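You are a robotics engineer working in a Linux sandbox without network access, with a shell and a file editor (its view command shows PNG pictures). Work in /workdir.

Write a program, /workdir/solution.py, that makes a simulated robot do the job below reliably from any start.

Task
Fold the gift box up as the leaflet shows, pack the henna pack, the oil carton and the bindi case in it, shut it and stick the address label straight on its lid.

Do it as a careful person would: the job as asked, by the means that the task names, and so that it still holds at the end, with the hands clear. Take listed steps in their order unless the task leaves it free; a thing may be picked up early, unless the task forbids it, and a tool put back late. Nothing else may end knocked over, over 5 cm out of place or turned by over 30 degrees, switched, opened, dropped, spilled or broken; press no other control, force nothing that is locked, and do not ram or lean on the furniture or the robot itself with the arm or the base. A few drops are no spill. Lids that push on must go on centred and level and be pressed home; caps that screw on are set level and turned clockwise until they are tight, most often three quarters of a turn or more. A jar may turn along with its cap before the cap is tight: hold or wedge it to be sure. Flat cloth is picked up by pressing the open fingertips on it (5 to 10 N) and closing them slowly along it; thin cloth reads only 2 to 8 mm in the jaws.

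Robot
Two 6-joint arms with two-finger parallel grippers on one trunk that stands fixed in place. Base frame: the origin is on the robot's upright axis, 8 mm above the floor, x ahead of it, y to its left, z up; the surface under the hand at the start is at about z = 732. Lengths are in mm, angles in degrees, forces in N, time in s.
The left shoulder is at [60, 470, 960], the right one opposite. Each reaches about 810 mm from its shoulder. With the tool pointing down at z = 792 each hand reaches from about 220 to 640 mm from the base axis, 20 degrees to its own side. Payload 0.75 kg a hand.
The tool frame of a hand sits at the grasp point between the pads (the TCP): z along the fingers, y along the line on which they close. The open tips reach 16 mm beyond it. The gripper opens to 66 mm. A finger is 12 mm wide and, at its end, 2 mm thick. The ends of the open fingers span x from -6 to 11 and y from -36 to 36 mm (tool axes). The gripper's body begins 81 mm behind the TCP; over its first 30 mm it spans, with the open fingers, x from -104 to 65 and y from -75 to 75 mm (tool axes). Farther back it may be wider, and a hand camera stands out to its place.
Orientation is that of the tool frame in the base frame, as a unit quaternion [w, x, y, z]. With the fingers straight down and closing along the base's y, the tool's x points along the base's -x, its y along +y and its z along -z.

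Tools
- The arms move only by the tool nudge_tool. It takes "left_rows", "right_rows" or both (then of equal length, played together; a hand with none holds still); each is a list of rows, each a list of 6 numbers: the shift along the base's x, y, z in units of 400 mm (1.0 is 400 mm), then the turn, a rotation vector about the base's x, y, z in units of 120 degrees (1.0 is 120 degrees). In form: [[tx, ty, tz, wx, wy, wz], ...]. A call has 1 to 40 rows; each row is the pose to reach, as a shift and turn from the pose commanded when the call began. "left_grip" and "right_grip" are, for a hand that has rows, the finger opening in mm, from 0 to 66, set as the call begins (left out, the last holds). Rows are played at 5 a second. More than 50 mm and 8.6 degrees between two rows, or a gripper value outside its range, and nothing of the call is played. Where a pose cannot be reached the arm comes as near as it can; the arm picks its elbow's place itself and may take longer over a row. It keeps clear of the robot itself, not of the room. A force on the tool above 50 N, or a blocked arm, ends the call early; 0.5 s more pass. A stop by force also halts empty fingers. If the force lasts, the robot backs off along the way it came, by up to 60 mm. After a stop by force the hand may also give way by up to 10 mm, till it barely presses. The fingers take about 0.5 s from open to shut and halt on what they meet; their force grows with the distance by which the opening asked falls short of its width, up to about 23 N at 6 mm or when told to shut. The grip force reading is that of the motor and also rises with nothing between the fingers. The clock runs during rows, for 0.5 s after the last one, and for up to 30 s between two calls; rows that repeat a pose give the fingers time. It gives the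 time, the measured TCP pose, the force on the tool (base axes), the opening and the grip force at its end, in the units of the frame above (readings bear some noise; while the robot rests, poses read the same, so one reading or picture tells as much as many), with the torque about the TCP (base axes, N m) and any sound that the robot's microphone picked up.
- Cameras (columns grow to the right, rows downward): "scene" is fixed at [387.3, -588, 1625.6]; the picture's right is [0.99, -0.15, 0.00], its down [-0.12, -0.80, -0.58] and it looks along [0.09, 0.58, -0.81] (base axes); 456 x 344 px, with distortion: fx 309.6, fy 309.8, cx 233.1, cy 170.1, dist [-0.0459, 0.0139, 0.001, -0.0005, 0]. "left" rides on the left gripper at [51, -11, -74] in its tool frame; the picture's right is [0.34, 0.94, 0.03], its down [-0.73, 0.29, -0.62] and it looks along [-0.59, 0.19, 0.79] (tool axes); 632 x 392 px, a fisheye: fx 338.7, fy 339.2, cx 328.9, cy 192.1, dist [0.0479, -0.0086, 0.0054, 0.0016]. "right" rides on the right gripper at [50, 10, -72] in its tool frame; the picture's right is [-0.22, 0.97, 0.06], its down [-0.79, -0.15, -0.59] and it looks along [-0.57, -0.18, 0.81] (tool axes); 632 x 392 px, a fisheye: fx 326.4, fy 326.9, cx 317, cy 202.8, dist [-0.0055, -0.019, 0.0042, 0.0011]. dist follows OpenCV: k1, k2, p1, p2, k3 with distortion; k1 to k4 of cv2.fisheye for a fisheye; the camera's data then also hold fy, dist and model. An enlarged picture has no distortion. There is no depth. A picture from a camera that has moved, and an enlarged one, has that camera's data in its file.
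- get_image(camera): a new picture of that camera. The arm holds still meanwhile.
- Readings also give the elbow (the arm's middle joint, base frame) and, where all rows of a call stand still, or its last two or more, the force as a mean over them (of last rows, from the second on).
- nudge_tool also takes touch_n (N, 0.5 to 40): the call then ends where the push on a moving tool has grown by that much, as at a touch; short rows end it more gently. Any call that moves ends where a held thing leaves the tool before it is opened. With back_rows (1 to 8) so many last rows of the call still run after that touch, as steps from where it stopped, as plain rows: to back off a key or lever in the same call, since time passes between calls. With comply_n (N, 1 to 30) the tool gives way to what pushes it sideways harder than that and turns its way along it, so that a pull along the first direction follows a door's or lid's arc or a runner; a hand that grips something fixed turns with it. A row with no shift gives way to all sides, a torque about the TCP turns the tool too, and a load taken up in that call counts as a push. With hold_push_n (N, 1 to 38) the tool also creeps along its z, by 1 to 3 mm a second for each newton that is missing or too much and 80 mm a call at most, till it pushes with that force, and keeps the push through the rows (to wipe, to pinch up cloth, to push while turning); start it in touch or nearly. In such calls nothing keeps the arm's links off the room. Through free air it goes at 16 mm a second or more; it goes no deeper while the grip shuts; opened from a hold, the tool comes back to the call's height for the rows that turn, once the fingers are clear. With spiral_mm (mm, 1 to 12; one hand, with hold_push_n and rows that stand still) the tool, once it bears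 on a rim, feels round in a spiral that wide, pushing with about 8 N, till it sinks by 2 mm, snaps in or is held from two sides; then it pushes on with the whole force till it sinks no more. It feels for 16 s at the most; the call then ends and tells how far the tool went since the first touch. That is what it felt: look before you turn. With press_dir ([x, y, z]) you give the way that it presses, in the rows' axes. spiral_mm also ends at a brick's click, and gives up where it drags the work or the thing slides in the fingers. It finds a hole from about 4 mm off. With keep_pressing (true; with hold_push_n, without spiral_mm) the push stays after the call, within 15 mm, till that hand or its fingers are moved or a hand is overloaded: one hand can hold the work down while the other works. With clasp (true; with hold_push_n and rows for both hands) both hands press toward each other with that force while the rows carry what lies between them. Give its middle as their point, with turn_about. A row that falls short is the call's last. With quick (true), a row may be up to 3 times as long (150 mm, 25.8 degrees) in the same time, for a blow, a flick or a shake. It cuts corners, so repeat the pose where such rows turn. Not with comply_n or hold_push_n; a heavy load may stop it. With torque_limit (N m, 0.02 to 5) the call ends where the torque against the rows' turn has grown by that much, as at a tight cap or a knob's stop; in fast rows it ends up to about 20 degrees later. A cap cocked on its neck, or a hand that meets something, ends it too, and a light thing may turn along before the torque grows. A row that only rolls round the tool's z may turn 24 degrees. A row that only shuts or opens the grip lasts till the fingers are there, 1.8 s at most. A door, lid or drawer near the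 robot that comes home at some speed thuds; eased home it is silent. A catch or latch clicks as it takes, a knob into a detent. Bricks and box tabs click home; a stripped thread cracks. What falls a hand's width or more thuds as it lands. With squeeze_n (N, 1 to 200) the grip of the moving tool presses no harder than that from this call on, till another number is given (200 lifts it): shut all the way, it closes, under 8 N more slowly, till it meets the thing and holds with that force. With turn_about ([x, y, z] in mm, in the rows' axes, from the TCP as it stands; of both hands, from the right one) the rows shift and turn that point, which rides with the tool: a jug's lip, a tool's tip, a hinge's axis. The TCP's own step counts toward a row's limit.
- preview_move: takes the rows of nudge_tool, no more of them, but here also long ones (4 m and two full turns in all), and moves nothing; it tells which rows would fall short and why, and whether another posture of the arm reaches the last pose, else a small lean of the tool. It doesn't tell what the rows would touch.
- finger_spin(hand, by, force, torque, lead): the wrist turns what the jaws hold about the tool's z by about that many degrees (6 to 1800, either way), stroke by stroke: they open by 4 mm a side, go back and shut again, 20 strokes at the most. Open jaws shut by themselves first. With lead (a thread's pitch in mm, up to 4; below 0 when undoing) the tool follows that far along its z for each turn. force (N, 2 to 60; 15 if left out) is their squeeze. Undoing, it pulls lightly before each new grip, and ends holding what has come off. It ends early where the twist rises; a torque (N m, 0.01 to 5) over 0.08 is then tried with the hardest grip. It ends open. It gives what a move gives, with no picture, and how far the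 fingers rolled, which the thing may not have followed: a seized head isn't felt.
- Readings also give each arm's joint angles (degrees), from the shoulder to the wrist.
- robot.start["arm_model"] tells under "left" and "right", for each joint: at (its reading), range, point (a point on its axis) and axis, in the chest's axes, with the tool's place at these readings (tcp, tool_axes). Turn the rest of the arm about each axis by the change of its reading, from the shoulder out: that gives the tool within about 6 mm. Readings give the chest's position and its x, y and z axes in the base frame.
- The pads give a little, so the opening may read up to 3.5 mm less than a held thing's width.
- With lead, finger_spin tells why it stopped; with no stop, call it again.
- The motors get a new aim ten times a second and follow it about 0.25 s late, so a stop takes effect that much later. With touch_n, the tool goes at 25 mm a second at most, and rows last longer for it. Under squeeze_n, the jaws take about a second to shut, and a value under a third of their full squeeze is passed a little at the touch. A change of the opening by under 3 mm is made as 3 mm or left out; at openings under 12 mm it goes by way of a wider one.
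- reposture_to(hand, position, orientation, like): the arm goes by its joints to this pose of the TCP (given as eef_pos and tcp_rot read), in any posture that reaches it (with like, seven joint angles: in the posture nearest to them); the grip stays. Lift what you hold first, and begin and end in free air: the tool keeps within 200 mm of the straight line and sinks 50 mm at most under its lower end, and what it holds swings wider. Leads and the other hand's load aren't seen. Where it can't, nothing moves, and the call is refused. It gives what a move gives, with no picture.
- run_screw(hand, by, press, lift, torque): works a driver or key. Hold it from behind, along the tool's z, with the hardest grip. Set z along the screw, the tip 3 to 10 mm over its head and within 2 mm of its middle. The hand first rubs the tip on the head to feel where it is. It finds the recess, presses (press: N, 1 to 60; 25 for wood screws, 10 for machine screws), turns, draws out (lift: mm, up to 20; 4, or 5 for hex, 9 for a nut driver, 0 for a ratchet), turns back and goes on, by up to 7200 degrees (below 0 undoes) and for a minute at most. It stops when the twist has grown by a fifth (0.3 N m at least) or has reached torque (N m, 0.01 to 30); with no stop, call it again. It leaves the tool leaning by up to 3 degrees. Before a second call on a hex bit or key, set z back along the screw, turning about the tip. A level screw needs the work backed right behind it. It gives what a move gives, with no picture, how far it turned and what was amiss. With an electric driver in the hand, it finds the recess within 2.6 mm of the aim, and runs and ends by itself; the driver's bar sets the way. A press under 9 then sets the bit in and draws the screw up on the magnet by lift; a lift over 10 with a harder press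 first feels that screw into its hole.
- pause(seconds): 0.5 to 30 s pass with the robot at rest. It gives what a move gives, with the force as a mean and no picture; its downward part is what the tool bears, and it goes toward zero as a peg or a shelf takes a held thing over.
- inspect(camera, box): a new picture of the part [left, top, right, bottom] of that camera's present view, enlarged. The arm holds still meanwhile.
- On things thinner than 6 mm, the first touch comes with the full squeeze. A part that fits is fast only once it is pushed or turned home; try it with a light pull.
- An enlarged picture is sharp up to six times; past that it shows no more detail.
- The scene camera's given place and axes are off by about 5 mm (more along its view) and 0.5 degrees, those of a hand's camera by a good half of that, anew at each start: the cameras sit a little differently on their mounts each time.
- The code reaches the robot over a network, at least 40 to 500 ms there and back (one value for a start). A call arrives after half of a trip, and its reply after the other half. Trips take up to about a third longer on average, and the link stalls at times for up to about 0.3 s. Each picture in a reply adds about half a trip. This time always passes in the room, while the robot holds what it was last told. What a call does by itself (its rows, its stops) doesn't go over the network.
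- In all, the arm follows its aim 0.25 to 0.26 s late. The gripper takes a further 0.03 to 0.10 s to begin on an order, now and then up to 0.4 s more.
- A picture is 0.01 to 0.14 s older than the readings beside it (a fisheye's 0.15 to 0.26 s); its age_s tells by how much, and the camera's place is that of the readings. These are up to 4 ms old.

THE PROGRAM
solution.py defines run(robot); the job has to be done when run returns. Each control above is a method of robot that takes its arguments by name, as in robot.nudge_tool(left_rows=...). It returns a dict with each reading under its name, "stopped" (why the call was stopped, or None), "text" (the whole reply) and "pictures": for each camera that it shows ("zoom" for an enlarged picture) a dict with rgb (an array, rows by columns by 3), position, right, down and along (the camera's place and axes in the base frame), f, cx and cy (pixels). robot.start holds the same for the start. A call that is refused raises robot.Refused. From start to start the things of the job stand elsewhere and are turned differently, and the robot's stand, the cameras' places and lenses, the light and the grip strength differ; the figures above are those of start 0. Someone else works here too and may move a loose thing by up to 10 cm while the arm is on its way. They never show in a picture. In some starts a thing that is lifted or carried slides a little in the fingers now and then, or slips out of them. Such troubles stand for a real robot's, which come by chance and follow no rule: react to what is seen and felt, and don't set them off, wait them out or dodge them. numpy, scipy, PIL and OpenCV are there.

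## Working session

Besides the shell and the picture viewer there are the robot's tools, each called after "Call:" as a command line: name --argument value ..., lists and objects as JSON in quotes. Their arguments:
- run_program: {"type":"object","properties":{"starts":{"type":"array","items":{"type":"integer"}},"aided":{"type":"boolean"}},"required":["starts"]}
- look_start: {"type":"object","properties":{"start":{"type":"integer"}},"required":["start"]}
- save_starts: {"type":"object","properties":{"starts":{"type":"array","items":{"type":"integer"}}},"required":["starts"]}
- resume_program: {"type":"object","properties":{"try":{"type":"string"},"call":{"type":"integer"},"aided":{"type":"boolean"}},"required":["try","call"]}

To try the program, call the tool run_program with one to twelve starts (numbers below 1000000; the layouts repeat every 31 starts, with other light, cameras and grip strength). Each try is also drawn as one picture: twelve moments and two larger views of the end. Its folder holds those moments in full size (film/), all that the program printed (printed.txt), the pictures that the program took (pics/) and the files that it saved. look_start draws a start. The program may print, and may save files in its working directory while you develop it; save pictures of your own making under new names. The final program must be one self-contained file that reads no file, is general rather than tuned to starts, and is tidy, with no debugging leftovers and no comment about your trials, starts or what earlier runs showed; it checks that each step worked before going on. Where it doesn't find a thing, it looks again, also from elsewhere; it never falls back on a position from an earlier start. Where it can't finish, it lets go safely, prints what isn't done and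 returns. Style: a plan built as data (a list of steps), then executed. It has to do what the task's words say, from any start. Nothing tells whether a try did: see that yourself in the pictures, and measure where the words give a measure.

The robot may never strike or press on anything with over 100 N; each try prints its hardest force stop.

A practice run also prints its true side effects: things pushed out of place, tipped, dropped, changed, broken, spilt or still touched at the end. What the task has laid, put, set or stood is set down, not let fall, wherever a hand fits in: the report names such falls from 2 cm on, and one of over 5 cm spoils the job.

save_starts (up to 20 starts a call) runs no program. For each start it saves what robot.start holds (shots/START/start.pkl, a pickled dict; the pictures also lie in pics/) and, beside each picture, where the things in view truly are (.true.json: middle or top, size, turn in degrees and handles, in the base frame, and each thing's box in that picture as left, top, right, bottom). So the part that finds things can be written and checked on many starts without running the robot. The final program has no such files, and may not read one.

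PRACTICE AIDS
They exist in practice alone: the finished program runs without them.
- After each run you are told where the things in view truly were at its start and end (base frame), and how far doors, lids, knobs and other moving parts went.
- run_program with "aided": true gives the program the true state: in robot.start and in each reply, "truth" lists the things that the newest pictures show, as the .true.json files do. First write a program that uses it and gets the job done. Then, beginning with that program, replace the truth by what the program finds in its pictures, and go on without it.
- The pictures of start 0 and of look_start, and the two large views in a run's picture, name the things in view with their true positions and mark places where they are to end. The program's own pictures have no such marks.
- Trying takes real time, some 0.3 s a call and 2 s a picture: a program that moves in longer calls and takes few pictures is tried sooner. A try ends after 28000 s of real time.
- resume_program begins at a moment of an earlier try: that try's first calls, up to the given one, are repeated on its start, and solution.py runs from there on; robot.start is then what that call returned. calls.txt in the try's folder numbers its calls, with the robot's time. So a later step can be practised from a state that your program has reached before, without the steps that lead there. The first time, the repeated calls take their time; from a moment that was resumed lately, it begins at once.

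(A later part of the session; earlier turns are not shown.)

```bash
cd /workdir && cat src/20_motion.py src/50_job.py
```

```text
# ---------------------------------------------------------------- motion

# Boxes round the fingers, the rail, the camera, its mount and the wrist, in the fingertips' frame.
HAND_PARTS = np.array([((-19, -50, -40), (16, 50, 0)), ((-29, -61, -90), (27, 61, -40)), ((-38, -78, -120), (20, 78, -90)),
                       ((35, -30, -125), (65, 30, -86)), ((-110, -24, -155), (-40, 24, -110)), ((-32, -32, -245), (32, 32, -120))])
BODY = np.array([(x, y, z) for y in range(-660, 661, 15)
                 for x, z in ((80, 888), (110, 888), (140, 888), (171, 888), (171, 860), (171, 830), (171, 800))], float)


def clearance(tip, points):
    """How far a hand keeps from the nearest of some points."""
    points = apply(invert(tip), points)[:, None]
    return np.maximum(HAND_PARTS[:, 0] - points, points - HAND_PARTS[:, 1]).max(-1).min()


def finger_shapes(width):
    """Points round each finger, in the fingertips' frame."""
    ends = [[(x, y + width / 2, z) for x in xs for y in (-1, thick)] for xs, thick, z in (((-6, 11), 3, 1), ((-25, 19), 24, -55))]
    points = np.linspace(*ends, 5).reshape(-1, 3)
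    return points, points * (1, -1, 1)


class Arm:
    """One arm: where its fingertips truly are, and what to command to get them somewhere."""

    SAG = vec(0, -0.15, -0.13, -0.55, -0.4, 0)
    FRICTION = vec(0.28, 0.7, 0.38, 0.1, 0.1, 0.3)
    COMPLIANCE = vec(0.6, 0.21, 0.26, 0.85, 0.5, 1.5)
    push = np.zeros(3)
    lead = np.zeros(6)
    trims = 12

    def __init__(self, hand, reply):
        self.hand = hand
        self.offset, self.flex, self.shift = np.zeros(6), np.zeros(6), np.zeros(3)
        self.sag, self.friction = self.SAG.copy(), self.FRICTION.copy()
        self.heading = np.zeros(6)
        self.history = []
        self.read(reply)
        self.aim = self.q.copy()
        self.command = forward(hand, self.motor_angles(self.q, self.heading))[0], DOWN

    def read(self, reply):
        self.q = inverse(self.hand, read_pose(reply, self.hand))
        self.width = reply[self.hand + "_width"]

    def tip_at(self, q):
        p, r = forward(self.hand, q + self.offset + self.flex * gravity_load(self.hand, q))
        return p + self.shift + TCP_TO_TIP * r[:, 2], r

    @property
    def tip(self):
        return self.tip_at(self.q)

    @property
    def goal(self):
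        return self.tip_at(self.aim)

    def joints_for(self, tip):
        q = inverse(self.hand, (tip[0] - self.shift - TCP_TO_TIP * tip[1][:, 2], tip[1])) - self.offset
        return q - self.flex * gravity_load(self.hand, q - self.flex * gravity_load(self.hand, q))

    def reaches(self, tip, margin=0.0):
        q = self.joints_for(tip)
        return bool(np.all(q > JOINT_LOW + margin) and np.all(q < JOINT_HIGH - margin))

    def motor_angles(self, q, heading):
        return q + self.sag * gravity_load(self.hand, q) + self.friction * heading

    def rows_for(self, steps):
        """Rows that lead the joints by their sag, their friction and the push wanted at each pose."""
        origin, rows = self.command, []
        for tip, self.push in steps:
            q = self.joints_for(tip)
            _, points, axes = chain(self.hand, q)
            lead = self.COMPLIANCE * np.sum(np.cross(tip[0] - points, self.push) * axes, 1) / 1000
            self.heading = np.clip(self.heading + (q + lead - self.aim - self.lead) / 0.1, -1, 1)
            self.aim, self.lead = q, lead
            self.command = forward(self.hand, self.motor_angles(q, self.heading) + lead)
            rows.append(np.r_[(self.command[0] - origin[0]) / 400, turn_of(self.command[1] @ origin[1].T) / 120].tolist())
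        return rows

    def halt(self):
        """After a stop the robot commands the pose at which the arm stays where it is."""
        self.command = forward(self.hand, self.q + 0.85 * self.sag * gravity_load(self.hand, self.q))
        self.aim, self.push, self.lead, self.heading, self.trims = self.q, np.zeros(3), np.zeros(6), np.zeros(6), 1

    def trim(self):
        """After a move through free air: correct the command's zero by the running mean of the misses."""
        self.trims += 1
        self.command = blend(self.command, forward(self.hand, self.motor_angles(self.q, self.heading)), 1 / self.trims)

    def remember(self):
        self.history.append((self.command, self.q, self.heading, gravity_load(self.hand, self.q)))

    def learn_servo(self):
        """Fit sag, friction and the command's zero to the moves remembered in free air."""
        spread = np.r_[[6.0] * 3, [0.3] * 3, 0.001, 0.02, 0.02, 0.1, 0.1, 0.001, 0.3 * self.FRICTION]

        def misfit(x):
            errors = [inverse(self.hand, (p + x[:3], r @ matrix_of(x[3:6]))) - q
                      - (self.SAG + x[6:12]) * load - (self.FRICTION + x[12:]) * heading
                      for (p, r), q, heading, load in self.history]
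            return np.r_[(np.array(errors) / vec(0.08, 0.2, 0.2, 0.2, 0.2, 0.2)).ravel(), x / spread]

        x = least_squares(misfit, np.zeros(18), loss="soft_l1", max_nfev=8).x
        self.command = self.command[0] + x[:3], self.command[1] @ matrix_of(x[3:6])
        self.sag, self.friction = self.SAG + x[6:12], self.FRICTION + x[12:]
        self.history = []


class Rig:
    """Both arms and the cameras."""

    def __init__(self, robot):
        self.robot = robot
        self.reply = robot.start
        self.arms = {hand: Arm(hand, robot.start) for hand in HANDS}
        self.mounts = {hand: compose(invert(self.arms[hand].tip), camera_pose(robot.start["pictures"][hand]))
                       for hand in HANDS}
        self.given_mounts = dict(self.mounts)

    def spread(self, paths, speed):
        """Each hand's waypoints as one (pose, push) for each row."""
        tips = {hand: [(self.arms[hand].goal, self.arms[hand].push)] for hand in paths}
        for leg in range(max(len(path) for path in paths.values())):
            ends = {}
            for hand, path in paths.items():
                position, rotation, push = (*path[min(leg, len(path) - 1)], np.zeros(3))[:3]
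                ends[hand] = *tips[hand][-1], (position, rotation), push
            count = max(max(np.linalg.norm(b[0] - a[0]) / min(speed / 5, 32), np.linalg.norm(g - f) / 5,
                            np.linalg.norm(turn_of(b[1] @ a[1].T)) / min(speed / 10, 5.5)) for a, f, b, g in ends.values())
            count = max(1, int(np.ceil(count - 1e-3)))
            for hand, (a, f, b, g) in ends.items():
                tips[hand] += [(blend(a, b, t), f + t * (g - f)) for t in np.arange(1, count + 1) / count]
        return {hand: poses[1:] for hand, poses in tips.items()}

    def move(self, paths, speed=100.0, grips=None, dwell=0, **options):
        """Lead the fingertips through (position, rotation[, push]) at `speed` mm/s; two paths go in step.

        Returns all that the robot told meanwhile.
        """
        tips = {hand: poses + poses[-1:] * dwell for hand, poses in self.spread(paths, speed).items()}
        for hand, poses in tips.items():
            if not all(self.arms[hand].reaches(pose) for pose, _ in poses):
                raise Failed(f"the {hand} hand cannot reach along its path")
        heard = ""
        for first in range(0, len(next(iter(tips.values()))), 40):
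            call = {hand + "_rows": self.arms[hand].rows_for(poses[first:first + 40]) for hand, poses in tips.items()}
            call.update({hand + "_grip": float(width) for hand, width in (grips or {}).items() if first == 0})
            heard += self.play(dict(call, **options))
            if self.reply["stopped"]:
                rest = {hand: [(*arm.goal, arm.push)] for hand, arm in self.arms.items()}
                for arm in self.arms.values():
                    arm.halt()
                if "left the tool" not in self.reply["stopped"]:
                    raise Failed("a hand ran into something")
                row = first + int(re.search(r"\d+", self.reply["stopped"]).group())
                rest.update({hand: [(*pose, push) for pose, push in poses[min(row, len(poses)) - 1:]] for hand, poses in tips.items()})
                return heard + self.move(rest, speed, grips, **options)
        return heard

    def play(self, call):
        self.reply = self.robot.nudge_tool(**call)
        for arm in self.arms.values():
            arm.read(self.reply)
        if "out of reach" in self.reply["text"]:
            raise Failed("a pose was out of reach")
        return self.reply["text"]

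    def grip(self, hand, width, **options):
        self.move({hand: [(*self.arms[hand].goal, self.arms[hand].push)]}, grips={hand: width}, dwell=3, **options)
        return self.arms[hand].width

    def look(self, camera):
        picture = self.robot.get_image(camera=camera)["pictures"][camera]
        pose = compose(self.arms[camera].tip, self.mounts[camera]) if camera in HANDS else camera_pose(picture)
        view = View(picture, pose)
        for arm in self.arms.values():
            for finger in finger_shapes(arm.width):
                view.hide(apply(arm.tip, finger))
        return view


# ---------------------------------------------------------------- moves in the box's frame

MIRROR = {"left": np.eye(3), "right": np.diag([1.0, -1, 1])}
NO_PUSH = (0, 0, 0)
GRASP_HEIGHT = 5.0
GENTLE_GRIP = 9.0
LID_MIDDLE, LID_HEIGHT = 2.0, 52.5


def attitude(back=0.0, out=0.0, roll=0.0):
    """A left hand that leans toward the box's front and to its own side.

    At roll 0 it closes along y, at roll -90 along x with its camera on the outer side.
    """
    return matrix_of([-out, -back, 0]) @ rz(roll) @ DOWN


def at(point, rotation, finger=(0, 0, 0), push=NO_PUSH):
    """The waypoint that puts a spot on the fingertips at a point, pushing there."""
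    return vec(*point) - rotation @ vec(*finger), rotation, vec(*push)


def nearer_hand(pose):
    return "left" if pose[0][1] > 0 else "right"


def each(hands):
    return (hands,) if hands in HANDS else hands


def sweep(first, last, step=10.0):
    return np.linspace(first, last, int(np.ceil(abs(last - first) / step)) + 1)


class Hinge:
    """A crease through a point; its panel points one way when flat and another when folded square."""

    def __init__(self, point, flat, square=(0, 0, 1)):
        self.point, self.flat, self.square = vec(*point), vec(*flat), vec(*square)

    def along(self, angle):
        return self.flat * cos(angle) + self.square * sin(angle)

    def onward(self, angle):
        return self.along(angle + 90)

    def behind(self, angle, radius, depth=CARD / 2):
        return self.point + radius * self.along(angle) - depth * self.onward(angle)


class Job:
    """The robot at work. Waypoints are written for the left hand and mirrored for the right one."""

    def __init__(self, rig):
        self.rig, self.arms = rig, rig.arms
        self.box = self.first_place = None
        self.angles = dict.fromkeys(PANELS, 0.0)
        self.things = {}
        self.clicked = set()

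    @property
    def near(self):
        return nearer_hand(self.box)

    def placed(self, hand, waypoint, frame=None):
        m, frame, (position, rotation, push) = MIRROR[hand], frame or self.box, waypoint
        return *compose(frame, (m @ position, m @ rotation @ m)), frame[1] @ m @ push

    def move(self, hands, path, speed=100.0, grip=None, dwell=0, frame=None, **options):
        hands = each(hands)
        return self.rig.move({hand: [self.placed(hand, waypoint, frame) for waypoint in path] for hand in hands}, speed,
                             None if grip is None else dict.fromkeys(hands, grip), dwell, **options)

    def unplaced(self, hand, pose, frame=None):
        m, (position, rotation) = MIRROR[hand], compose(invert(frame or self.box), pose)
        return m @ position, m @ rotation @ m

    def where(self, hand, finger=(0, 0, 0)):
        return apply(self.unplaced(hand, self.arms[hand].tip), finger)

    def wait(self, seconds):
        self.rig.robot.pause(seconds=seconds)

    def rise(self, hand, height):
        position, rotation = self.unplaced(hand, self.arms[hand].goal)
        if position[2] < height:
            self.move(hand, [at(position, rotation), at((*position[:2], height), rotation)], 120)

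    def stand_by(self, hand, roll=-90):
        self.rise(hand, 75)
        self.move(hand, [at((-15, 175, 125), attitude(10, 20, roll))], 150)
        self.arms[hand].trim()

    def is_free(self, hand, tip):
        return self.arms[hand].reaches(tip, 4) and clearance(tip, BODY) > 13

    def obstacles(self):
        """Points on the robot's body and on the box."""
        poses = panel_poses(self.angles).values()
        return np.vstack([BODY] + [apply(compose(self.box, pose), points[::2]) for pose, (points, _) in zip(poses, Edges.RIMS)])

    def travel(self, hand, target, height, grip=None):
        """Go by the joints from above where the hand is to above a pose, over whatever is in the way."""
        arm, top, obstacles, path = self.arms[hand], self.box[0][2] + height, self.obstacles(), []
        ends = [arm.joints_for((vec(*position[:2], max(position[2], top)), rotation)) for position, rotation in (arm.goal, target[:2])]
        for q in np.linspace(*ends, int(np.abs(ends[1] - ends[0]).max() / 12) + 2):
            position, rotation = arm.tip_at(q)
            position[2] = max(position[2], top)
            while clearance((position, rotation), obstacles) < 10:
                position[2] += 10
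            path.append((position, rotation))
        self.rig.move({hand: path}, 160, None if grip is None else {hand: grip})

    def rest(self, hands):
        for hand in each(hands):
            self.travel(hand, rest_pose(hand), 110)

    def draw_back(self):
        """Let go, and take each hand out of the work along its fingers."""
        for hand, arm in self.arms.items():
            position, rotation = arm.tip
            for distance, grips in ((3, None), (4, {hand: min(66, arm.width + 20)}), (45, None)):
                pose = position - distance * rotation[:, 2], rotation
                if arm.reaches(pose):
                    self.rig.move({hand: [pose]}, 60, grips, 1, squeeze_n=200)
```

```bash
cd /workdir && cat src/54_place.py src/56_fold.py
```

```text
    # ------------------------------------------------------------ making room

    def room(self, pose, low, high):
        """How far two sets of points in the box's frame keep from the gift board and from the label feeder."""
        board, feeder = self.things[BOARD], compose(self.things[LABEL].pose, (vec(32, 0, 0), np.eye(3)))
        return min((np.abs(apply(compose(invert(other), pose), points)) - half)[:, :2].max(1).min()
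                   for other, half, points in ((board.pose, board.size / 2 + BOARD_RIM, low), (feeder, vec(71, 60, 0), high)))

    def better_place(self, needs):
        """A clearly better place for the box than its present one, or None."""
        low, high = (np.vstack([edge_points(outline, 10)[0] * share for share in (0.6, 1)]) for outline in (needs.low, needs.high))
        footing = [(x, y, 0) for x, y in needs.footing]

        def cost(pose):
            (x, y, _), yaw, hand = pose[0], yaw_of(pose), needs.hand or nearer_hand(pose)
            stretch = np.linalg.norm(apply(pose, MIRROR[hand] @ needs.wrist) - shoulder(hand))
            overhang = OUTLINE[:, 0].min() - apply(compose(invert(self.first_place), pose), footing)[:, 0].min()
            faults = ((needs.xs[0] - x, 1.5), (x - needs.xs[1], 0.4), (needs.ys[0] - y, 1.5), (y - needs.ys[1], 1.5), (abs(y), 0.05),
                      (abs(yaw), 0.5), (abs(yaw + 2) - 6, 3), (stretch - 565, 1.5), (overhang - 2, 2), (14 - self.room(pose, low, high), 3))
            return sum(weight * max(0, fault) for fault, weight in faults)

        best = min(((vec(x, y, self.box[0][2]), rz(yaw)) for x in range(339, 406, 6) for y in range(-100, 101, 5) for yaw in (-12, -8, -4, 0, 4)),
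                   key=lambda pose: cost(pose) + 0.1 * abs(pose[0][0] - 375))
        log('  place', best[0], round(yaw_of(best)), 'cost %.0f now %.0f' % (cost(best), cost(self.box)))  # DEV
        return best if cost(best) + 16 < cost(self.box) else None

    def make_room(self, needs):
        self.survey({})
        place = self.better_place(needs)
        if place:
            (self.drag_box if self.clicked else self.slide_blank)(place)
            self.survey({})

    def drag_box(self, place):
        """Draw the box to a place by a finished side wall."""
        hand = nearer_hand(blend(self.box, place, 0.5)) if "left" in self.clicked else "right"
        waypoint = self.take_wall(hand, 28)
        self.move(hand, [waypoint], 50, dwell=1, frame=place)
        self.box = place
        self.free_wall(hand)

    def slide_blank(self, place):
        """Slide the flat blank to a place under the fingertips of both hands, by the roomiest way."""
        start, rim = self.box, edge_points(OUTLINE, 8)[0]
        corners = [blend(start, place, 0.5)] + [(vec(a[0][0], b[0][1], a[0][2]), turned[1])
                                                for a, b in ((start, place), (place, start)) for turned in (start, place)]
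        ways = [[blend(a, b, t) for a, b in ((start, corner), (corner, place)) for t in (0.25, 0.5, 0.75, 1)] for corner in corners]
        way = max(ways, key=lambda way: min(8, *(self.room(pose, rim, rim) for pose in way)))
        r, paths = attitude(0, 24, -90), {}
        for hand in HANDS:
            for x, y in ((20, 125), (0, 170), (-35, 170), (75, 105)):
                paths[hand] = [self.placed(hand, at((x, y, CARD), r, (10, 0, 0)), pose)[:2] for pose in [start] + way]
                if all(self.is_free(hand, tip) for tip in paths[hand]):
                    break
        self.rig.move({hand: [(p + z * UP, r) for z in (105, 9)] for hand, ((p, r), *_) in paths.items()}, 150, dict.fromkeys(HANDS, 24))
        self.rig.move({hand: [(p, r, force * UP) for force in (0, -10)] for hand, ((p, r), *_) in paths.items()}, 30)
        self.rig.move({hand: [(*b, 3.5 * (b[0] - a[0]) / (np.linalg.norm(b[0] - a[0]) + 0.5) - 10 * UP) for a, b in zip(path, path[1:])]
                       for hand, path in paths.items()}, 40, dwell=2)
        self.rig.move({hand: [(p + z * UP, r) for z in (5, 72)] for hand, (*_, (p, r)) in paths.items()})
        self.box = place

    # ------------------------------------------------------------ folding

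    def pin(self, hand, x, y, spread, lean, force=30.0):
        """Hold the box down with the spread fingertips."""
        r, edge = attitude(0, lean, -90), (10, 0, 0)
        self.move(hand, [at((x, y, z), r, edge) for z in (90, CARD + 9)], 150, grip=spread)
        self.move(hand, [at((x, y, CARD), r, edge, down * UP) for down in (0, -force)], 30)

    def pry(self, hand, hinge, radius, inward, r, finger, angle, preloads, effort):
        """Start a flat panel's fold by the friction of one fingertip on its cut edge."""
        edge, inward = hinge.behind(0, radius), vec(*inward)
        outside = edge - 4 * inward
        self.move(hand, [at(outside + 90 * UP, r, finger), at(outside + 8 * UP, r, finger)], 150, grip=66)
        self.move(hand, [at(outside, r, finger), at(outside, r, finger, -6 * UP)], 25)
        edge[2] = self.where(hand, finger)[2]
        for _ in range(4):
            self.move(hand, [at(edge, r, finger, share * preloads[0] * inward - down * UP)
                             for share, down in ((0, 6), (0.5, 7), (1, 6), (1, 5), (1, 4), (1, 3))], 15)
            given = (self.where(hand, finger) - edge) @ inward
            log('  set', self.where(hand, finger) - edge)  # DEV
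            if given < 0.5:
                break
            edge = edge + (given + 0.5) * inward
        hinge.point += edge - hinge.behind(0, radius)
        axis, path = np.cross(hinge.flat, hinge.square), [at(edge, r, finger, preloads[0] * inward - down * UP) for down in (2, 1)]
        for share in np.linspace(0, 1, int(angle / 2.5)):
            a = angle * (0.3 * share + 0.7 * share ** 2)
            preload = np.interp(a, (0.42 * angle, angle), preloads) * matrix_of(a * axis) @ inward
            path.append(at(hinge.behind(a, radius), r, finger, preload + effort * np.tanh(a / 15) * hinge.onward(a)))
        self.move(hand, path, 80, dwell=6)
        log('  miss', self.where(hand, finger) - hinge.behind(angle, radius))  # DEV

    def raise_front(self):
        hand = self.near
        self.pin(OTHER[hand], 15, 55, 50, 45)
        hinge, r, finger = Hinge((-51.6, 32, CARD / 2), (-1, 0, 0)), attitude(back=7, roll=-90), (2, -33, 0)
        self.pry(hand, hinge, 52.1, (1, 0, 0), r, finger, 72, (11, 4), 3.8)
        self.move(hand, [at(hinge.behind(54, 54), r, finger), at(hinge.behind(47, 66), r, finger)], 60)

    def crease_front(self):
        """Bend the front wall well past upright and hold it there, so that it springs back to about square."""
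        hand, hinge, finger = self.near, Hinge((-51.6, 32, CARD / 2), (-1, 0, 0)), (8, -33, 0)
        self.pin(OTHER[hand], 45, 70, 66, 45)
        lean = np.clip((self.box[0][0] - 342) / 2, 4, 14)
        r = attitude(lean, 5, -90)
        self.move(hand, [at((-105, 32, 90), attitude(4, 5, -90), finger), at(hinge.behind(30, 70), r, finger)], 150, grip=66)
        path = [at(hinge.behind(a, 44), attitude(max(0, lean - a / 8), min(22, 5 + a / 4), -90), finger, min(4.5, a / 15) * hinge.onward(a))
                for a in sweep(15, 140)]
        self.move(hand, [at(hinge.behind(10, 62), r, finger)] + path, 60)
        self.wait(10)
        r = attitude(0, 22, -90)
        self.move(hand, [at(hinge.behind(a, 46), r, finger, max(0, a - 100) / 10 * hinge.onward(a)) for a in sweep(125, 60)]
                  + [at((-80, 45, 80), r, finger)], 80)

    def raise_back(self):
        """Raise the back wall by the flap's side edge: pry it off the table, then wrap the pad round that edge."""
        hand, hinge, inward = self.near, Hinge((51.6, 72, CARD / 2), (1, 0, 0)), vec(0, -1, 0)
        tip, pad, radius = (10, 33, 0), (2, 33, -13), 163

        def wrapped(angle, wrap_angle, slant):
            along, onward = hinge.along(min(angle, 90)), hinge.onward(min(angle, 90))
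            y = -inward * cos(wrap_angle) - onward * sin(wrap_angle)
            z = -along * cos(slant) - (onward * cos(wrap_angle) - inward * sin(wrap_angle)) * sin(slant)
            return np.column_stack([np.cross(y, z), y, z])

        def spot(a):
            wrap_angle, slant, preload = (np.interp(a, (7, 30, 60, 75, 90, 118), values) for values in
                                          ((14, 25, 42, 58, 75, 80), (113, 90, 58, 46, 36, 34), (5, 4, 3, 2, 2, 1.5)))
            return at(hinge.behind(a, radius), wrapped(a, wrap_angle, slant), pad, preload * inward + 1.3 * hinge.onward(a))

        self.pin(OTHER[hand], -9, 70, 26, 52, force=34)
        r = wrapped(0, 8, 120)
        self.pry(hand, hinge, radius, inward, r, tip, 38, (7, 6), 1.3)
        self.move(hand, [at(hinge.behind(30, radius) - 8 * inward, r, tip), at(spot(7)[0] - 8 * inward, spot(7)[1])])
        self.move(hand, [spot(7)], 25)
        self.move(hand, [spot(a) for a in sweep(15, 118, 8)], 80)
        self.wait(8)
        hinge, r = Hinge((51.6, 58, CARD / 2), (1, 0, 0)), attitude(0, 32, -90)
        self.move(hand, [at(hinge.behind(a, 156), r, (10, 33, 0)) for a in sweep(110, 48)]
                  + [at(hinge.behind(48, 156) + (0, 100, 0), r, (10, 33, 0))], 120)

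    def crease_back(self):
        hand, hinge, r = self.near, Hinge((51.6, 58, CARD / 2), (1, 0, 0)), attitude(0, 32, -90)
        self.pin(OTHER[hand], -8, 152, 26, 30)
        finger, first = (10, 25, 0), self.angles["back"] - 14
        self.move(hand, [at(hinge.behind(first, 156) + (0, y, 0), r, finger) for y in (110, 0)], 150, grip=50)
        self.move(hand, [at(hinge.behind(a, 156), r, finger, 1.3 * hinge.onward(a)) for a in sweep(first, 147)], 90)
        self.wait(10)
        self.move(hand, [at(hinge.behind(a, 156), r, finger) for a in sweep(135, 72)] + [at((75, 130, 200), r)], 120)

    def fold_ears(self, hand):
        self.pin(OTHER[hand], 0, 110, 60, 38)
        for wall in ("back", "front"):
            if self.angles[f"{hand} {wall} ear"] < 80:
                self.fold_ear(hand, wall)

    def fold_ear(self, hand, wall):
        s = 1 if wall == "back" else -1
        upright = Hinge((s * 51.6, 85, CARD / 2), (s, 0, 0))
        angle = self.angles[wall]
        hinge = Hinge(upright.behind(angle, 17, 0), (0, 1, 0), upright.onward(angle))

        def spot(a, effort=0.0, radius=32):
            r = attitude(0, np.interp(a, (0, 145), (30, 55) if s > 0 else (20, 40)), -90)
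            return at(hinge.behind(a, radius, 5), r, push=effort * hinge.onward(a))

        first = spot(-32, radius=40)
        self.move(hand, [at(first[0] + (0, 25, 70), first[1]), at(first[0] + (0, 0, 4), first[1])], 150, grip=0)
        self.move(hand, [spot(a, 1.7) for a in sweep(0, 145, 15)] + [spot(149, 3)], 70)
        self.wait(11)
        last = spot(45, radius=45)
        self.move(hand, [spot(110), spot(80), last, at(last[0] + (0, 30, 60), last[1])], 100)

    def land_on_ears(self):
        """Lay the flanks of the left hand's open fingers on the two left ears."""
        r, flank = attitude(0, 72, -90), (14.3, 0, -32)
        self.move("left", [at((-15, 115, 90), r, flank), at((0, 93, 65), r, flank)], 120, grip=40)
        self.move("left", [at((2, 91, 63), r, flank)], grip=62, dwell=2)
        self.move("left", [at((2, 90, 53), r, flank), at((2, 90, 51), r, flank, -18 * UP)], 25)

    def draw_ears(self, last):
        """Draw the front and back walls upright by closing the fingers that lie on their ears."""
        r, flank = attitude(0, 72, -90), (14.3, 0, -32)
        for width in sweep(62, last, 11)[1:]:
            self.move("left", [at((2, 89, 49), r, flank, -18 * UP)], 25, grip=width, dwell=1)

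    def square_walls(self):
        self.land_on_ears()
        self.draw_ears(35)
        self.wait(3)

    def raise_right_side(self):
        self.pin("left", 0, 110, 60, 38)
        self.pry_side("right")

    def roll_right_side(self):
        self.land_on_ears()
        if self.rolled("right"):
            self.draw_ears(50)
            self.click_side("right")
        else:
            self.stand_side("right")
            self.draw_ears(41)
            self.roll_side("right")
            self.pinch_side("right")

    def raise_left_side(self):
        self.hold_wall("right")
        self.pry_side("left")
        self.free_wall("right")

    def roll_left_side(self):
        if self.rolled("left"):
            self.click_side("left")
        else:
            self.hold_wall("right")
            self.stand_side("left")
            self.roll_side("left")
            self.free_wall("right")
            self.stand_by("right")
            self.pinch_side("left")

    def rolled(self, side):
        return self.angles[side + " outer"] > 80 and self.angles[side + " top"] > 60

    def side_locked(self, side):
        """Whether a side wall was heard to click and is seen to stand."""
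        square = {f"{side} {name}": 90 for name in ("outer", "top", "inner")}
        if side not in self.clicked:
            self.survey(square)
            return False
        self.angles.update(square, **{f"{side} {wall} ear": 90 for wall in ("front", "back")}, front=89, back=89)
        return self.stands({side + " outer": 90}, 8)

    def take_wall(self, hand, height):
        r = attitude(14, 0, -180)
        self.stand_by(hand, -160)
        self.move(hand, [at((-3, 85, 72), r)], 120, grip=26)
        self.move(hand, [at((-3, 85, height), r)], 80)
        self.rig.grip(hand, 0)
        return at((-3, 85, height), r)

    def hold_wall(self, hand):
        """Hold the box down by a finished side wall."""
        position, r, _ = self.take_wall(hand, 12)
        self.move(hand, [at(position - 4 * UP, r, push=down * UP) for down in (0, -22)], 30)

    def free_wall(self, hand):
        self.rig.move({hand: [(*self.arms[hand].tip, -5 * UP)]})
        self.rig.grip(hand, 26)
        self.rise(hand, 75)

    def pry_side(self, hand):
        hinge, tip, pad = Hinge((-22, 88.3, CARD / 2), (0, 1, 0)), (2, -33, 0), (2, -33, -9)
        r = attitude(5, 7, -166)
        self.pry(hand, hinge, 109.2, (0, -1, 0), r, tip, 30, (8, 7), 1.2)
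        clear = at(hinge.behind(28, 121), r, tip)
        r = attitude(5, 16, -166)
        self.move(hand, [clear, at(hinge.behind(18, 121), r, pad), at(hinge.behind(5.5, 117), r, pad)], 80)
        self.move(hand, [at(hinge.behind(5.5, 109), r, pad, -2 * hinge.along(5.5))], 25)
        self.move(hand, [at(hinge.behind(a, 109 - a / 16), r, pad, 1.2 * hinge.onward(a) - max(0, 4 - a / 20) * hinge.along(a))
                         for a in sweep(8, 96, 8)], 80)
        self.wait(4)
        self.move(hand, [at(hinge.behind(a, 116), r, tip) for a in sweep(85, 60)] + [at((-22, 170, 125), r, tip)], 120)

    def stand_side(self, hand):
        """Push a raised side strip upright with the back of the inner finger, and open the fingers."""
        r, outer = attitude(14, 12, -180), Hinge((-3, 88.3, CARD / 2), (0, 1, 0))
        self.move(hand, [at((-3, 192, 125), r), at(outer.behind(30, 122), r)], 150, grip=0)
        self.move(hand, [at(outer.behind(a, np.interp(a, (36, 72), (104, 102)), 5), r) for a in sweep(36, 72)], 60)
        self.move(hand, [at(outer.behind(88, 98, 5), r, (0, 26, 0))], 25, grip=52, dwell=1)

    def roll_side(self, hand):
        """Roll the strip's end over the ears and get the wall between the fingers."""
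        r, finger = attitude(14, 12, -180), (0, 26, 0)
        top = Hinge((-3, 85, 56), (0, 0, 1), (0, -1, 0))
        self.move(hand, [at(top.behind(a, 42 - a / 30, 3), r, finger, 2 * top.onward(min(a, 90))) for a in sweep(0, 120)], 60)
        for width, z, out in ((42, 32, 9), (36, 24, 6)):
            self.move(hand, [at((-3, 90.5, z), attitude(14, out, -180), (0, -width / 2, 0), -2 * UP)], 25, grip=width)

    def pinch_side(self, hand):
        """Pinch the wall at its foot and slide down it. Leaning inward, the closing finger lifts the tab over the floor."""
        self.move(hand, [at((-3, 90.5, 11), attitude(14, 0, -180), (0, -18, 0), -2 * UP)], 25)
        for lean, width in ((-7, 30), (-9, 26), (-11, 26)):
            r = attitude(14, lean, -180)
            self.move(hand, [at((-3, 91, 11.5), r, (0, -width / 2, 0))], 25, grip=width, dwell=1)
            self.move(hand, [at((-3, 85, 11.5), r)], 25, grip=0, dwell=5, squeeze_n=14)
            if self.arms[hand].width < 10.5:
                break
        r = attitude(14, 0, -180)
        self.move(hand, [at((-3, 85, 11), r)], 25)
        heard = self.move(hand, [at((-3, 85, 6), r, push=-32 * UP)], 25, dwell=8)
        self.rig.move({hand: [(*self.arms[hand].tip, -4 * UP)]})
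        self.rig.grip(hand, 30, squeeze_n=200)
        self.move(hand, [at((-3, 85, 66), r)], 80)
        if "click" in heard:
            self.clicked.add(hand)

    def click_side(self, hand):
        """Press the top of a rolled wall till its tab clicks home."""
        r = attitude(20, 8, -150)
        self.move(hand, [at((0, 83, 66), r)], 100, grip=0, dwell=1)
        for force in (8, 16, 26):
            heard = self.move(hand, [at((0, 83, 57), r, push=-force * UP)], 40, dwell=1)
            if "click" in heard:
                self.clicked.add(hand)
                break
        self.move(hand, [at((0, 83, 57), r), at((0, 83, 75), r)], 60)
```

```bash
cd /workdir && cat src/52_look.py src/70_plan.py src/45_needs.py src/35_model.py
```

```text
    # ------------------------------------------------------------ looking

    def calibrate(self):
        """Learn both arms' errors and the table's height from pictures of the flat blank."""
        rig = self.rig
        blank = find_blank(rig)
        rig.move({hand: [rest_pose(hand)] for hand in HANDS}, 160)
        shots = {hand: survey_blank(rig, hand, blank) for hand in HANDS}
        if min(map(len, shots.values())) < 7:
            raise Failed("too few pictures show the flat box")
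        blank, misses = solve_calibration(rig, shots, blank)
        log("calibration", [len(s) for s in shots.values()], misses.round(1), blank[0], yaw_of(blank))  # DEV
        if np.sum(misses > 1.8) > 3:
            raise Failed("the pictures of the flat box disagree")
        for arm in self.arms.values():
            arm.learn_servo()
        self.box = self.first_place = blank

    def look_round(self, hand, target, distance):
        """Pictures of a place, each from as new a direction as the arm allows."""
        arm, obstacles, choices, rays = self.arms[hand], self.obstacles(), [], [vec(0, 0, 1)]
        bearing = atan2(*(target - shoulder(hand))[1::-1])
        for lean, tilt, roll in itertools.product(range(-30, 50, 15), range(-30, 31, 15), (-110, -70, -30, 10, 50, 90)):
            tip = viewpoint(self.rig, hand, target, rz(bearing) @ ry(lean) @ rx(tilt) @ rz(roll * SIDE[hand]) @ DOWN, distance)
            q, ray = arm.joints_for(tip), unit(target - compose(tip, self.rig.mounts[hand])[0])
            if (ray[2] < -0.72 and tip[0][2] > self.box[0][2] + 105 and abs(q[3]) < 80
                    and arm.reaches(tip, 9) and clearance(tip, obstacles) > 30):
                choices.append((tip, q, ray))
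        while choices:
            merits = [min(45, *(acos(ray @ other) for other in rays)) - 0.3 * acos(-ray[2]) - 0.06 * np.abs(q - arm.q).sum()
                      for _, q, ray in choices]
            tip, _, ray = choices.pop(int(np.argmax(merits)))
            rays.append(ray)
            self.travel(hand, tip, 105, grip=66)
            self.rig.move({hand: [tip]})
            yield self.rig.look(hand)

    def overview(self, hand, y):
        """Two pictures of the table on a hand's own side."""
        self.rest(hand)
        views = []
        for x, lean in ((250, 22), (380, 8)):
            self.rig.move({hand: [(vec(x, y * SIDE[hand], 1030), rz(-20 * SIDE[hand]) @ ry(lean) @ DOWN)]}, 160, {hand: 66}, 1)
            views.append(self.rig.look(hand))
        return views

    def likely_places(self, hand, name):
        """Where a thing was last seen, then where pictures from above suggest it."""
        if name in self.things:
            yield self.things.pop(name).pose[0]
        bottom = self.box[0][2] + {BOARD: 0, LABEL: FEEDER_HEIGHT}.get(name, USUAL_SIZES[BOARD][2])
        for y in (340, 220, 430):
            views = self.overview(hand, y)
            yield search_block(views, name, USUAL_SIZES[name], bottom, (430, (y - 40) * SIDE[hand]), 280).pose[0]

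    def find(self, name):
        hand = "right" if name == LABEL else "left"
        for place in self.likely_places(hand, name):
            views = []
            for view in itertools.islice(self.look_round(hand, place, 300 if name == BOARD else 210), 3):
                views.append(view)
                block = len(views) > 1 and match_block(views, name, self.box[0][2], place)
                if block:
                    self.things[name] = block
                    return block
        raise Failed(f"the {name} is nowhere to be seen")

    def survey(self, expected):
        """Learn the box's place and its panels' angles from both sides and from the front."""
        ranges = {name: (0, 110) if name in expected else (angle - 10, angle + 10) for name, angle in self.angles.items()
                  if name in expected or (name in ("front", "back", "lid") and self.angles["back"] > 30)}
        angles = dict(self.angles, **expected)
        for hand in sorted(HANDS, key=lambda hand: -self.where(hand)[2]):
            self.stand_by(hand)
        self.rig.move({hand: [arm.goal] for hand, arm in self.arms.items()}, grips=dict.fromkeys(HANDS, 66), dwell=1)
        views = [self.rig.look(hand) for hand in HANDS]
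        for hand in (self.near, OTHER[self.near]):
            self.move(hand, [at((-60, 45, 150), attitude(18, 5, -25))], 150, dwell=1)
            views.append(self.rig.look(hand))
            self.stand_by(hand)
            box, seen = track_box(views, self.box if len(views) == 3 else search_box(views, self.box, angles), angles, ranges)
            evidence = agreement(views, box, seen)
            log('  survey', len(views), '%.0f of %d' % (evidence.sum(), np.count_nonzero(evidence)))  # DEV
            if evidence.sum() > 0.35 * np.count_nonzero(evidence):
                self.box, self.angles = box, seen
                return
        raise Failed("the box does not look as it should")

    def stands(self, expected, slack):
        """Whether panels are seen at the angles expected."""
        self.survey(expected)
        return all(abs(self.angles[name] - angle) <= slack for name, angle in expected.items())


# ---------------------------------------------------------------- the plan

Step = collections.namedtuple("Step", "title action check tries", defaults=(3,))


def make_plan(job):
    def find(name):
        return Step(f"find the {name}", lambda: job.find(name), lambda: name in job.things, 2)

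    def place(title, needs):
        return Step(f"make room to {title}", lambda: job.make_room(needs), lambda: not job.better_place(needs))

    def fold(title, action, angle, slack, *panels):
        return Step(title, action, lambda: job.stands(dict.fromkeys(panels, angle), slack))

    def ears(side):
        return fold(f"fold in the {side} ears", lambda: job.fold_ears(side), 96, 16, f"{side} back ear", f"{side} front ear")

    def pack(name, *slot):
        return Step(f"pack the {name}", lambda: job.pack(name, slot), lambda: job.packed(name), 4)

    return [
        Step("find the flat box", job.calibrate, lambda: job.box is not None),
        find(BOARD),
        find(LABEL),
        place("fold", FOR_FOLDING),
        fold("raise the front wall", job.raise_front, 40, 20, "front"),
        fold("crease the front wall", job.crease_front, 84, 16, "front"),
        fold("raise the back wall", job.raise_back, 62, 22, "back"),
        fold("crease the back wall", job.crease_back, 84, 16, "back"),
        ears("left"),
        ears("right"),
        fold("square the front and back walls", job.square_walls, 87, 10, "front", "back"),
        fold("raise the right side wall", job.raise_right_side, 48, 20, "right outer"),
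        Step("roll in the right side wall", job.roll_right_side, lambda: job.side_locked("right")),
        place("fold the left side wall", FOR_LEFT_WALL),
        fold("raise the left side wall", job.raise_left_side, 48, 20, "left outer"),
        Step("roll in the left side wall", job.roll_left_side, lambda: job.side_locked("left")),
        place("pack", FOR_PACKING),
        pack(HENNA, 29, 0, -90, 28, 0),
        pack(OIL, -2, -34, -90, 11, 0),
        pack(BINDI, -19, 38, -180, -7, 6),
        place("shut the lid", FOR_SHUTTING),
        fold("bend the lid's wings", job.bend_wings, 60, 17, "left wing", "right wing"),
        fold("crease the lid's wings", job.crease_wings, 90, 16, "left wing", "right wing"),
        fold("bend the tuck flap", job.bend_flap, 52, 18, "flap"),
        Step("shut the lid", job.shut_lid, job.is_shut, 1),
        Step("peel the label off its feeder", job.peel_label, job.holds_label),
        Step("stick the label on the lid", job.stick_label, job.label_sits, 1),
    ]


def carry_out(job, step):
    for _ in range(step.tries):
        try:
            step.action()
        except Failed as trouble:
            print(f"Trouble at '{step.title}': {trouble}.")
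            log('TROUBLE', traceback.format_exc())  # DEV
            job.draw_back()
        if step.check():
            return
        log('CHECK FAILED', step.title)  # DEV
    raise Failed("its check failed")


def run(robot):
    job = Job(Rig(robot))
    plan = make_plan(job)
    try:
        while plan:
            carry_out(job, plan[0])
            plan.pop(0)
        print("The box is folded, packed, shut and labelled.")
    except (Failed, robot.Refused) as trouble:
        print(f"Could not {plan[0].title}: {trouble}. Not done: {'; '.join(step.title for step in plan)}.")
        with contextlib.suppress(Failed, robot.Refused):
            job.draw_back()
    if job.box:
        with contextlib.suppress(Failed, robot.Refused):
            job.rest(HANDS)

# ---------------------------------------------------------------- what each stage asks of the box's place

# In the box's frame: the outlines that must clear the gift board and the taller label feeder, the points that must lie
# on the table, and the farthest place of a wrist (of the nearer hand, if none is named). Then the box's x and y ranges.
Needs = collections.namedtuple("Needs", "low high footing hand wrist xs ys")
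FLOOR = both_halves([(-46, 82), (46, 82)])
AROUND_WALLS = both_halves([(-100, 150), (60, 150)])
AROUND_BLANK = [(-115, -200), (-80, -272), (20, -272), (40, -232), (125, -215), (135, -150), (250, -130),
                (250, 130), (135, 150), (125, 215), (30, 260), (-45, 260), (-115, 200)]
FOR_FOLDING = Needs(OUTLINE, AROUND_BLANK, [(-104, 20), (-104, -20), (-30, -205)], None, (115, 66, 195), (369, 380), (-100, 100))
FOR_LEFT_WALL = Needs([(-46, -82), (46, -82), (46, 195), (0, 215), (-45, 215)], AROUND_WALLS,
                      FLOOR + [(-30, 205)], "right", (-55, 85, 280), (360, 390), (-100, 100))
FOR_PACKING = Needs(FLOOR, AROUND_WALLS, FLOOR, "left", (-57, -25, 300), (362, 385), (-60, 40))
FOR_SHUTTING = Needs(FLOOR, AROUND_WALLS, FLOOR, None, (0, 90, 280), (366, 385), (-70, 45))



# ---------------------------------------------------------------- the box as hinged panels

def both_halves(half):
    return half + [(x, -y) for x, y in half[::-1]]


def list_panels():
    """Name: (parent, a point on its crease, the way it lies from there when flat, its flat outline)."""
    ear = [(54.3, 85), (101.6, 85), (100, 106.7), (85.9, 131.4), (58.3, 131.4), (54.3, 127.4)]
    wing = [(105.8, 77), (108.8, 88.5), (118, 100), (133, 111.8), (148.5, 120), (181.5, 120), (196.1, 77)]
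    panels = {
        "floor": (None, None, None, both_halves([(-51.6, 88.3), (51.6, 88.3)])),
        "front": ("floor", (-51.6, 0), (-1, 0), both_halves([(-94.2, 3), (-98.5, 8.4), (-103.7, 10), (-103.7, 85), (-51.6, 85)])),
        "back": ("floor", (51.6, 0), (1, 0), both_halves([(51.6, 85), (104.6, 85)])),
        "lid": ("back", (104.6, 0), (1, 0), both_halves([(104.6, 77), (202.6, 77)])),
        "flap": ("lid", (202.6, 0), (1, 0), both_halves([(202.6, 72), (229, 72), (236.5, 70), (242.8, 65.3), (247.2, 59), (249.2, 51.7)]))}
    for side, s in SIDE.items():
        for name, parent, y, outline in (
                ("front ear", "front", 85, [(-x, y) for x, y in ear]),
                ("back ear", "back", 85, ear),
                ("wing", "lid", 77, wing),
                ("outer", "floor", 88.3, [(-52.3, 88.3), (52.3, 88.3), (52.3, 141.4), (-52.3, 141.4)]),
                ("top", side + " outer", 141.4, [(-48.4, 141.4), (48.4, 141.4), (48, 147.9), (-48, 147.9)]),
                ("inner", side + " top", 147.9, [(-48, 147.9), (48, 147.9), (45.4, 197.5), (-45.4, 197.5)])):
            panels[f"{side} {name}"] = parent, (0, s * y), (0, s), [(x, s * y) for x, y in outline]
    return panels


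PANELS = list_panels()


def panel_poses(angles):
    """For each panel, the pose that takes it from the flat blank to its place in the box's frame."""
    poses = {"floor": (np.zeros(3), np.eye(3))}
    for name, (parent, point, flat, _) in list(PANELS.items())[1:]:
        turn, pivot = matrix_of(angles.get(name, 0.0) * vec(flat[1], -flat[0], 0)), vec(*point, CARD / 2)
        poses[name] = compose(poses[parent], (pivot - turn @ pivot, turn))
    return poses
```

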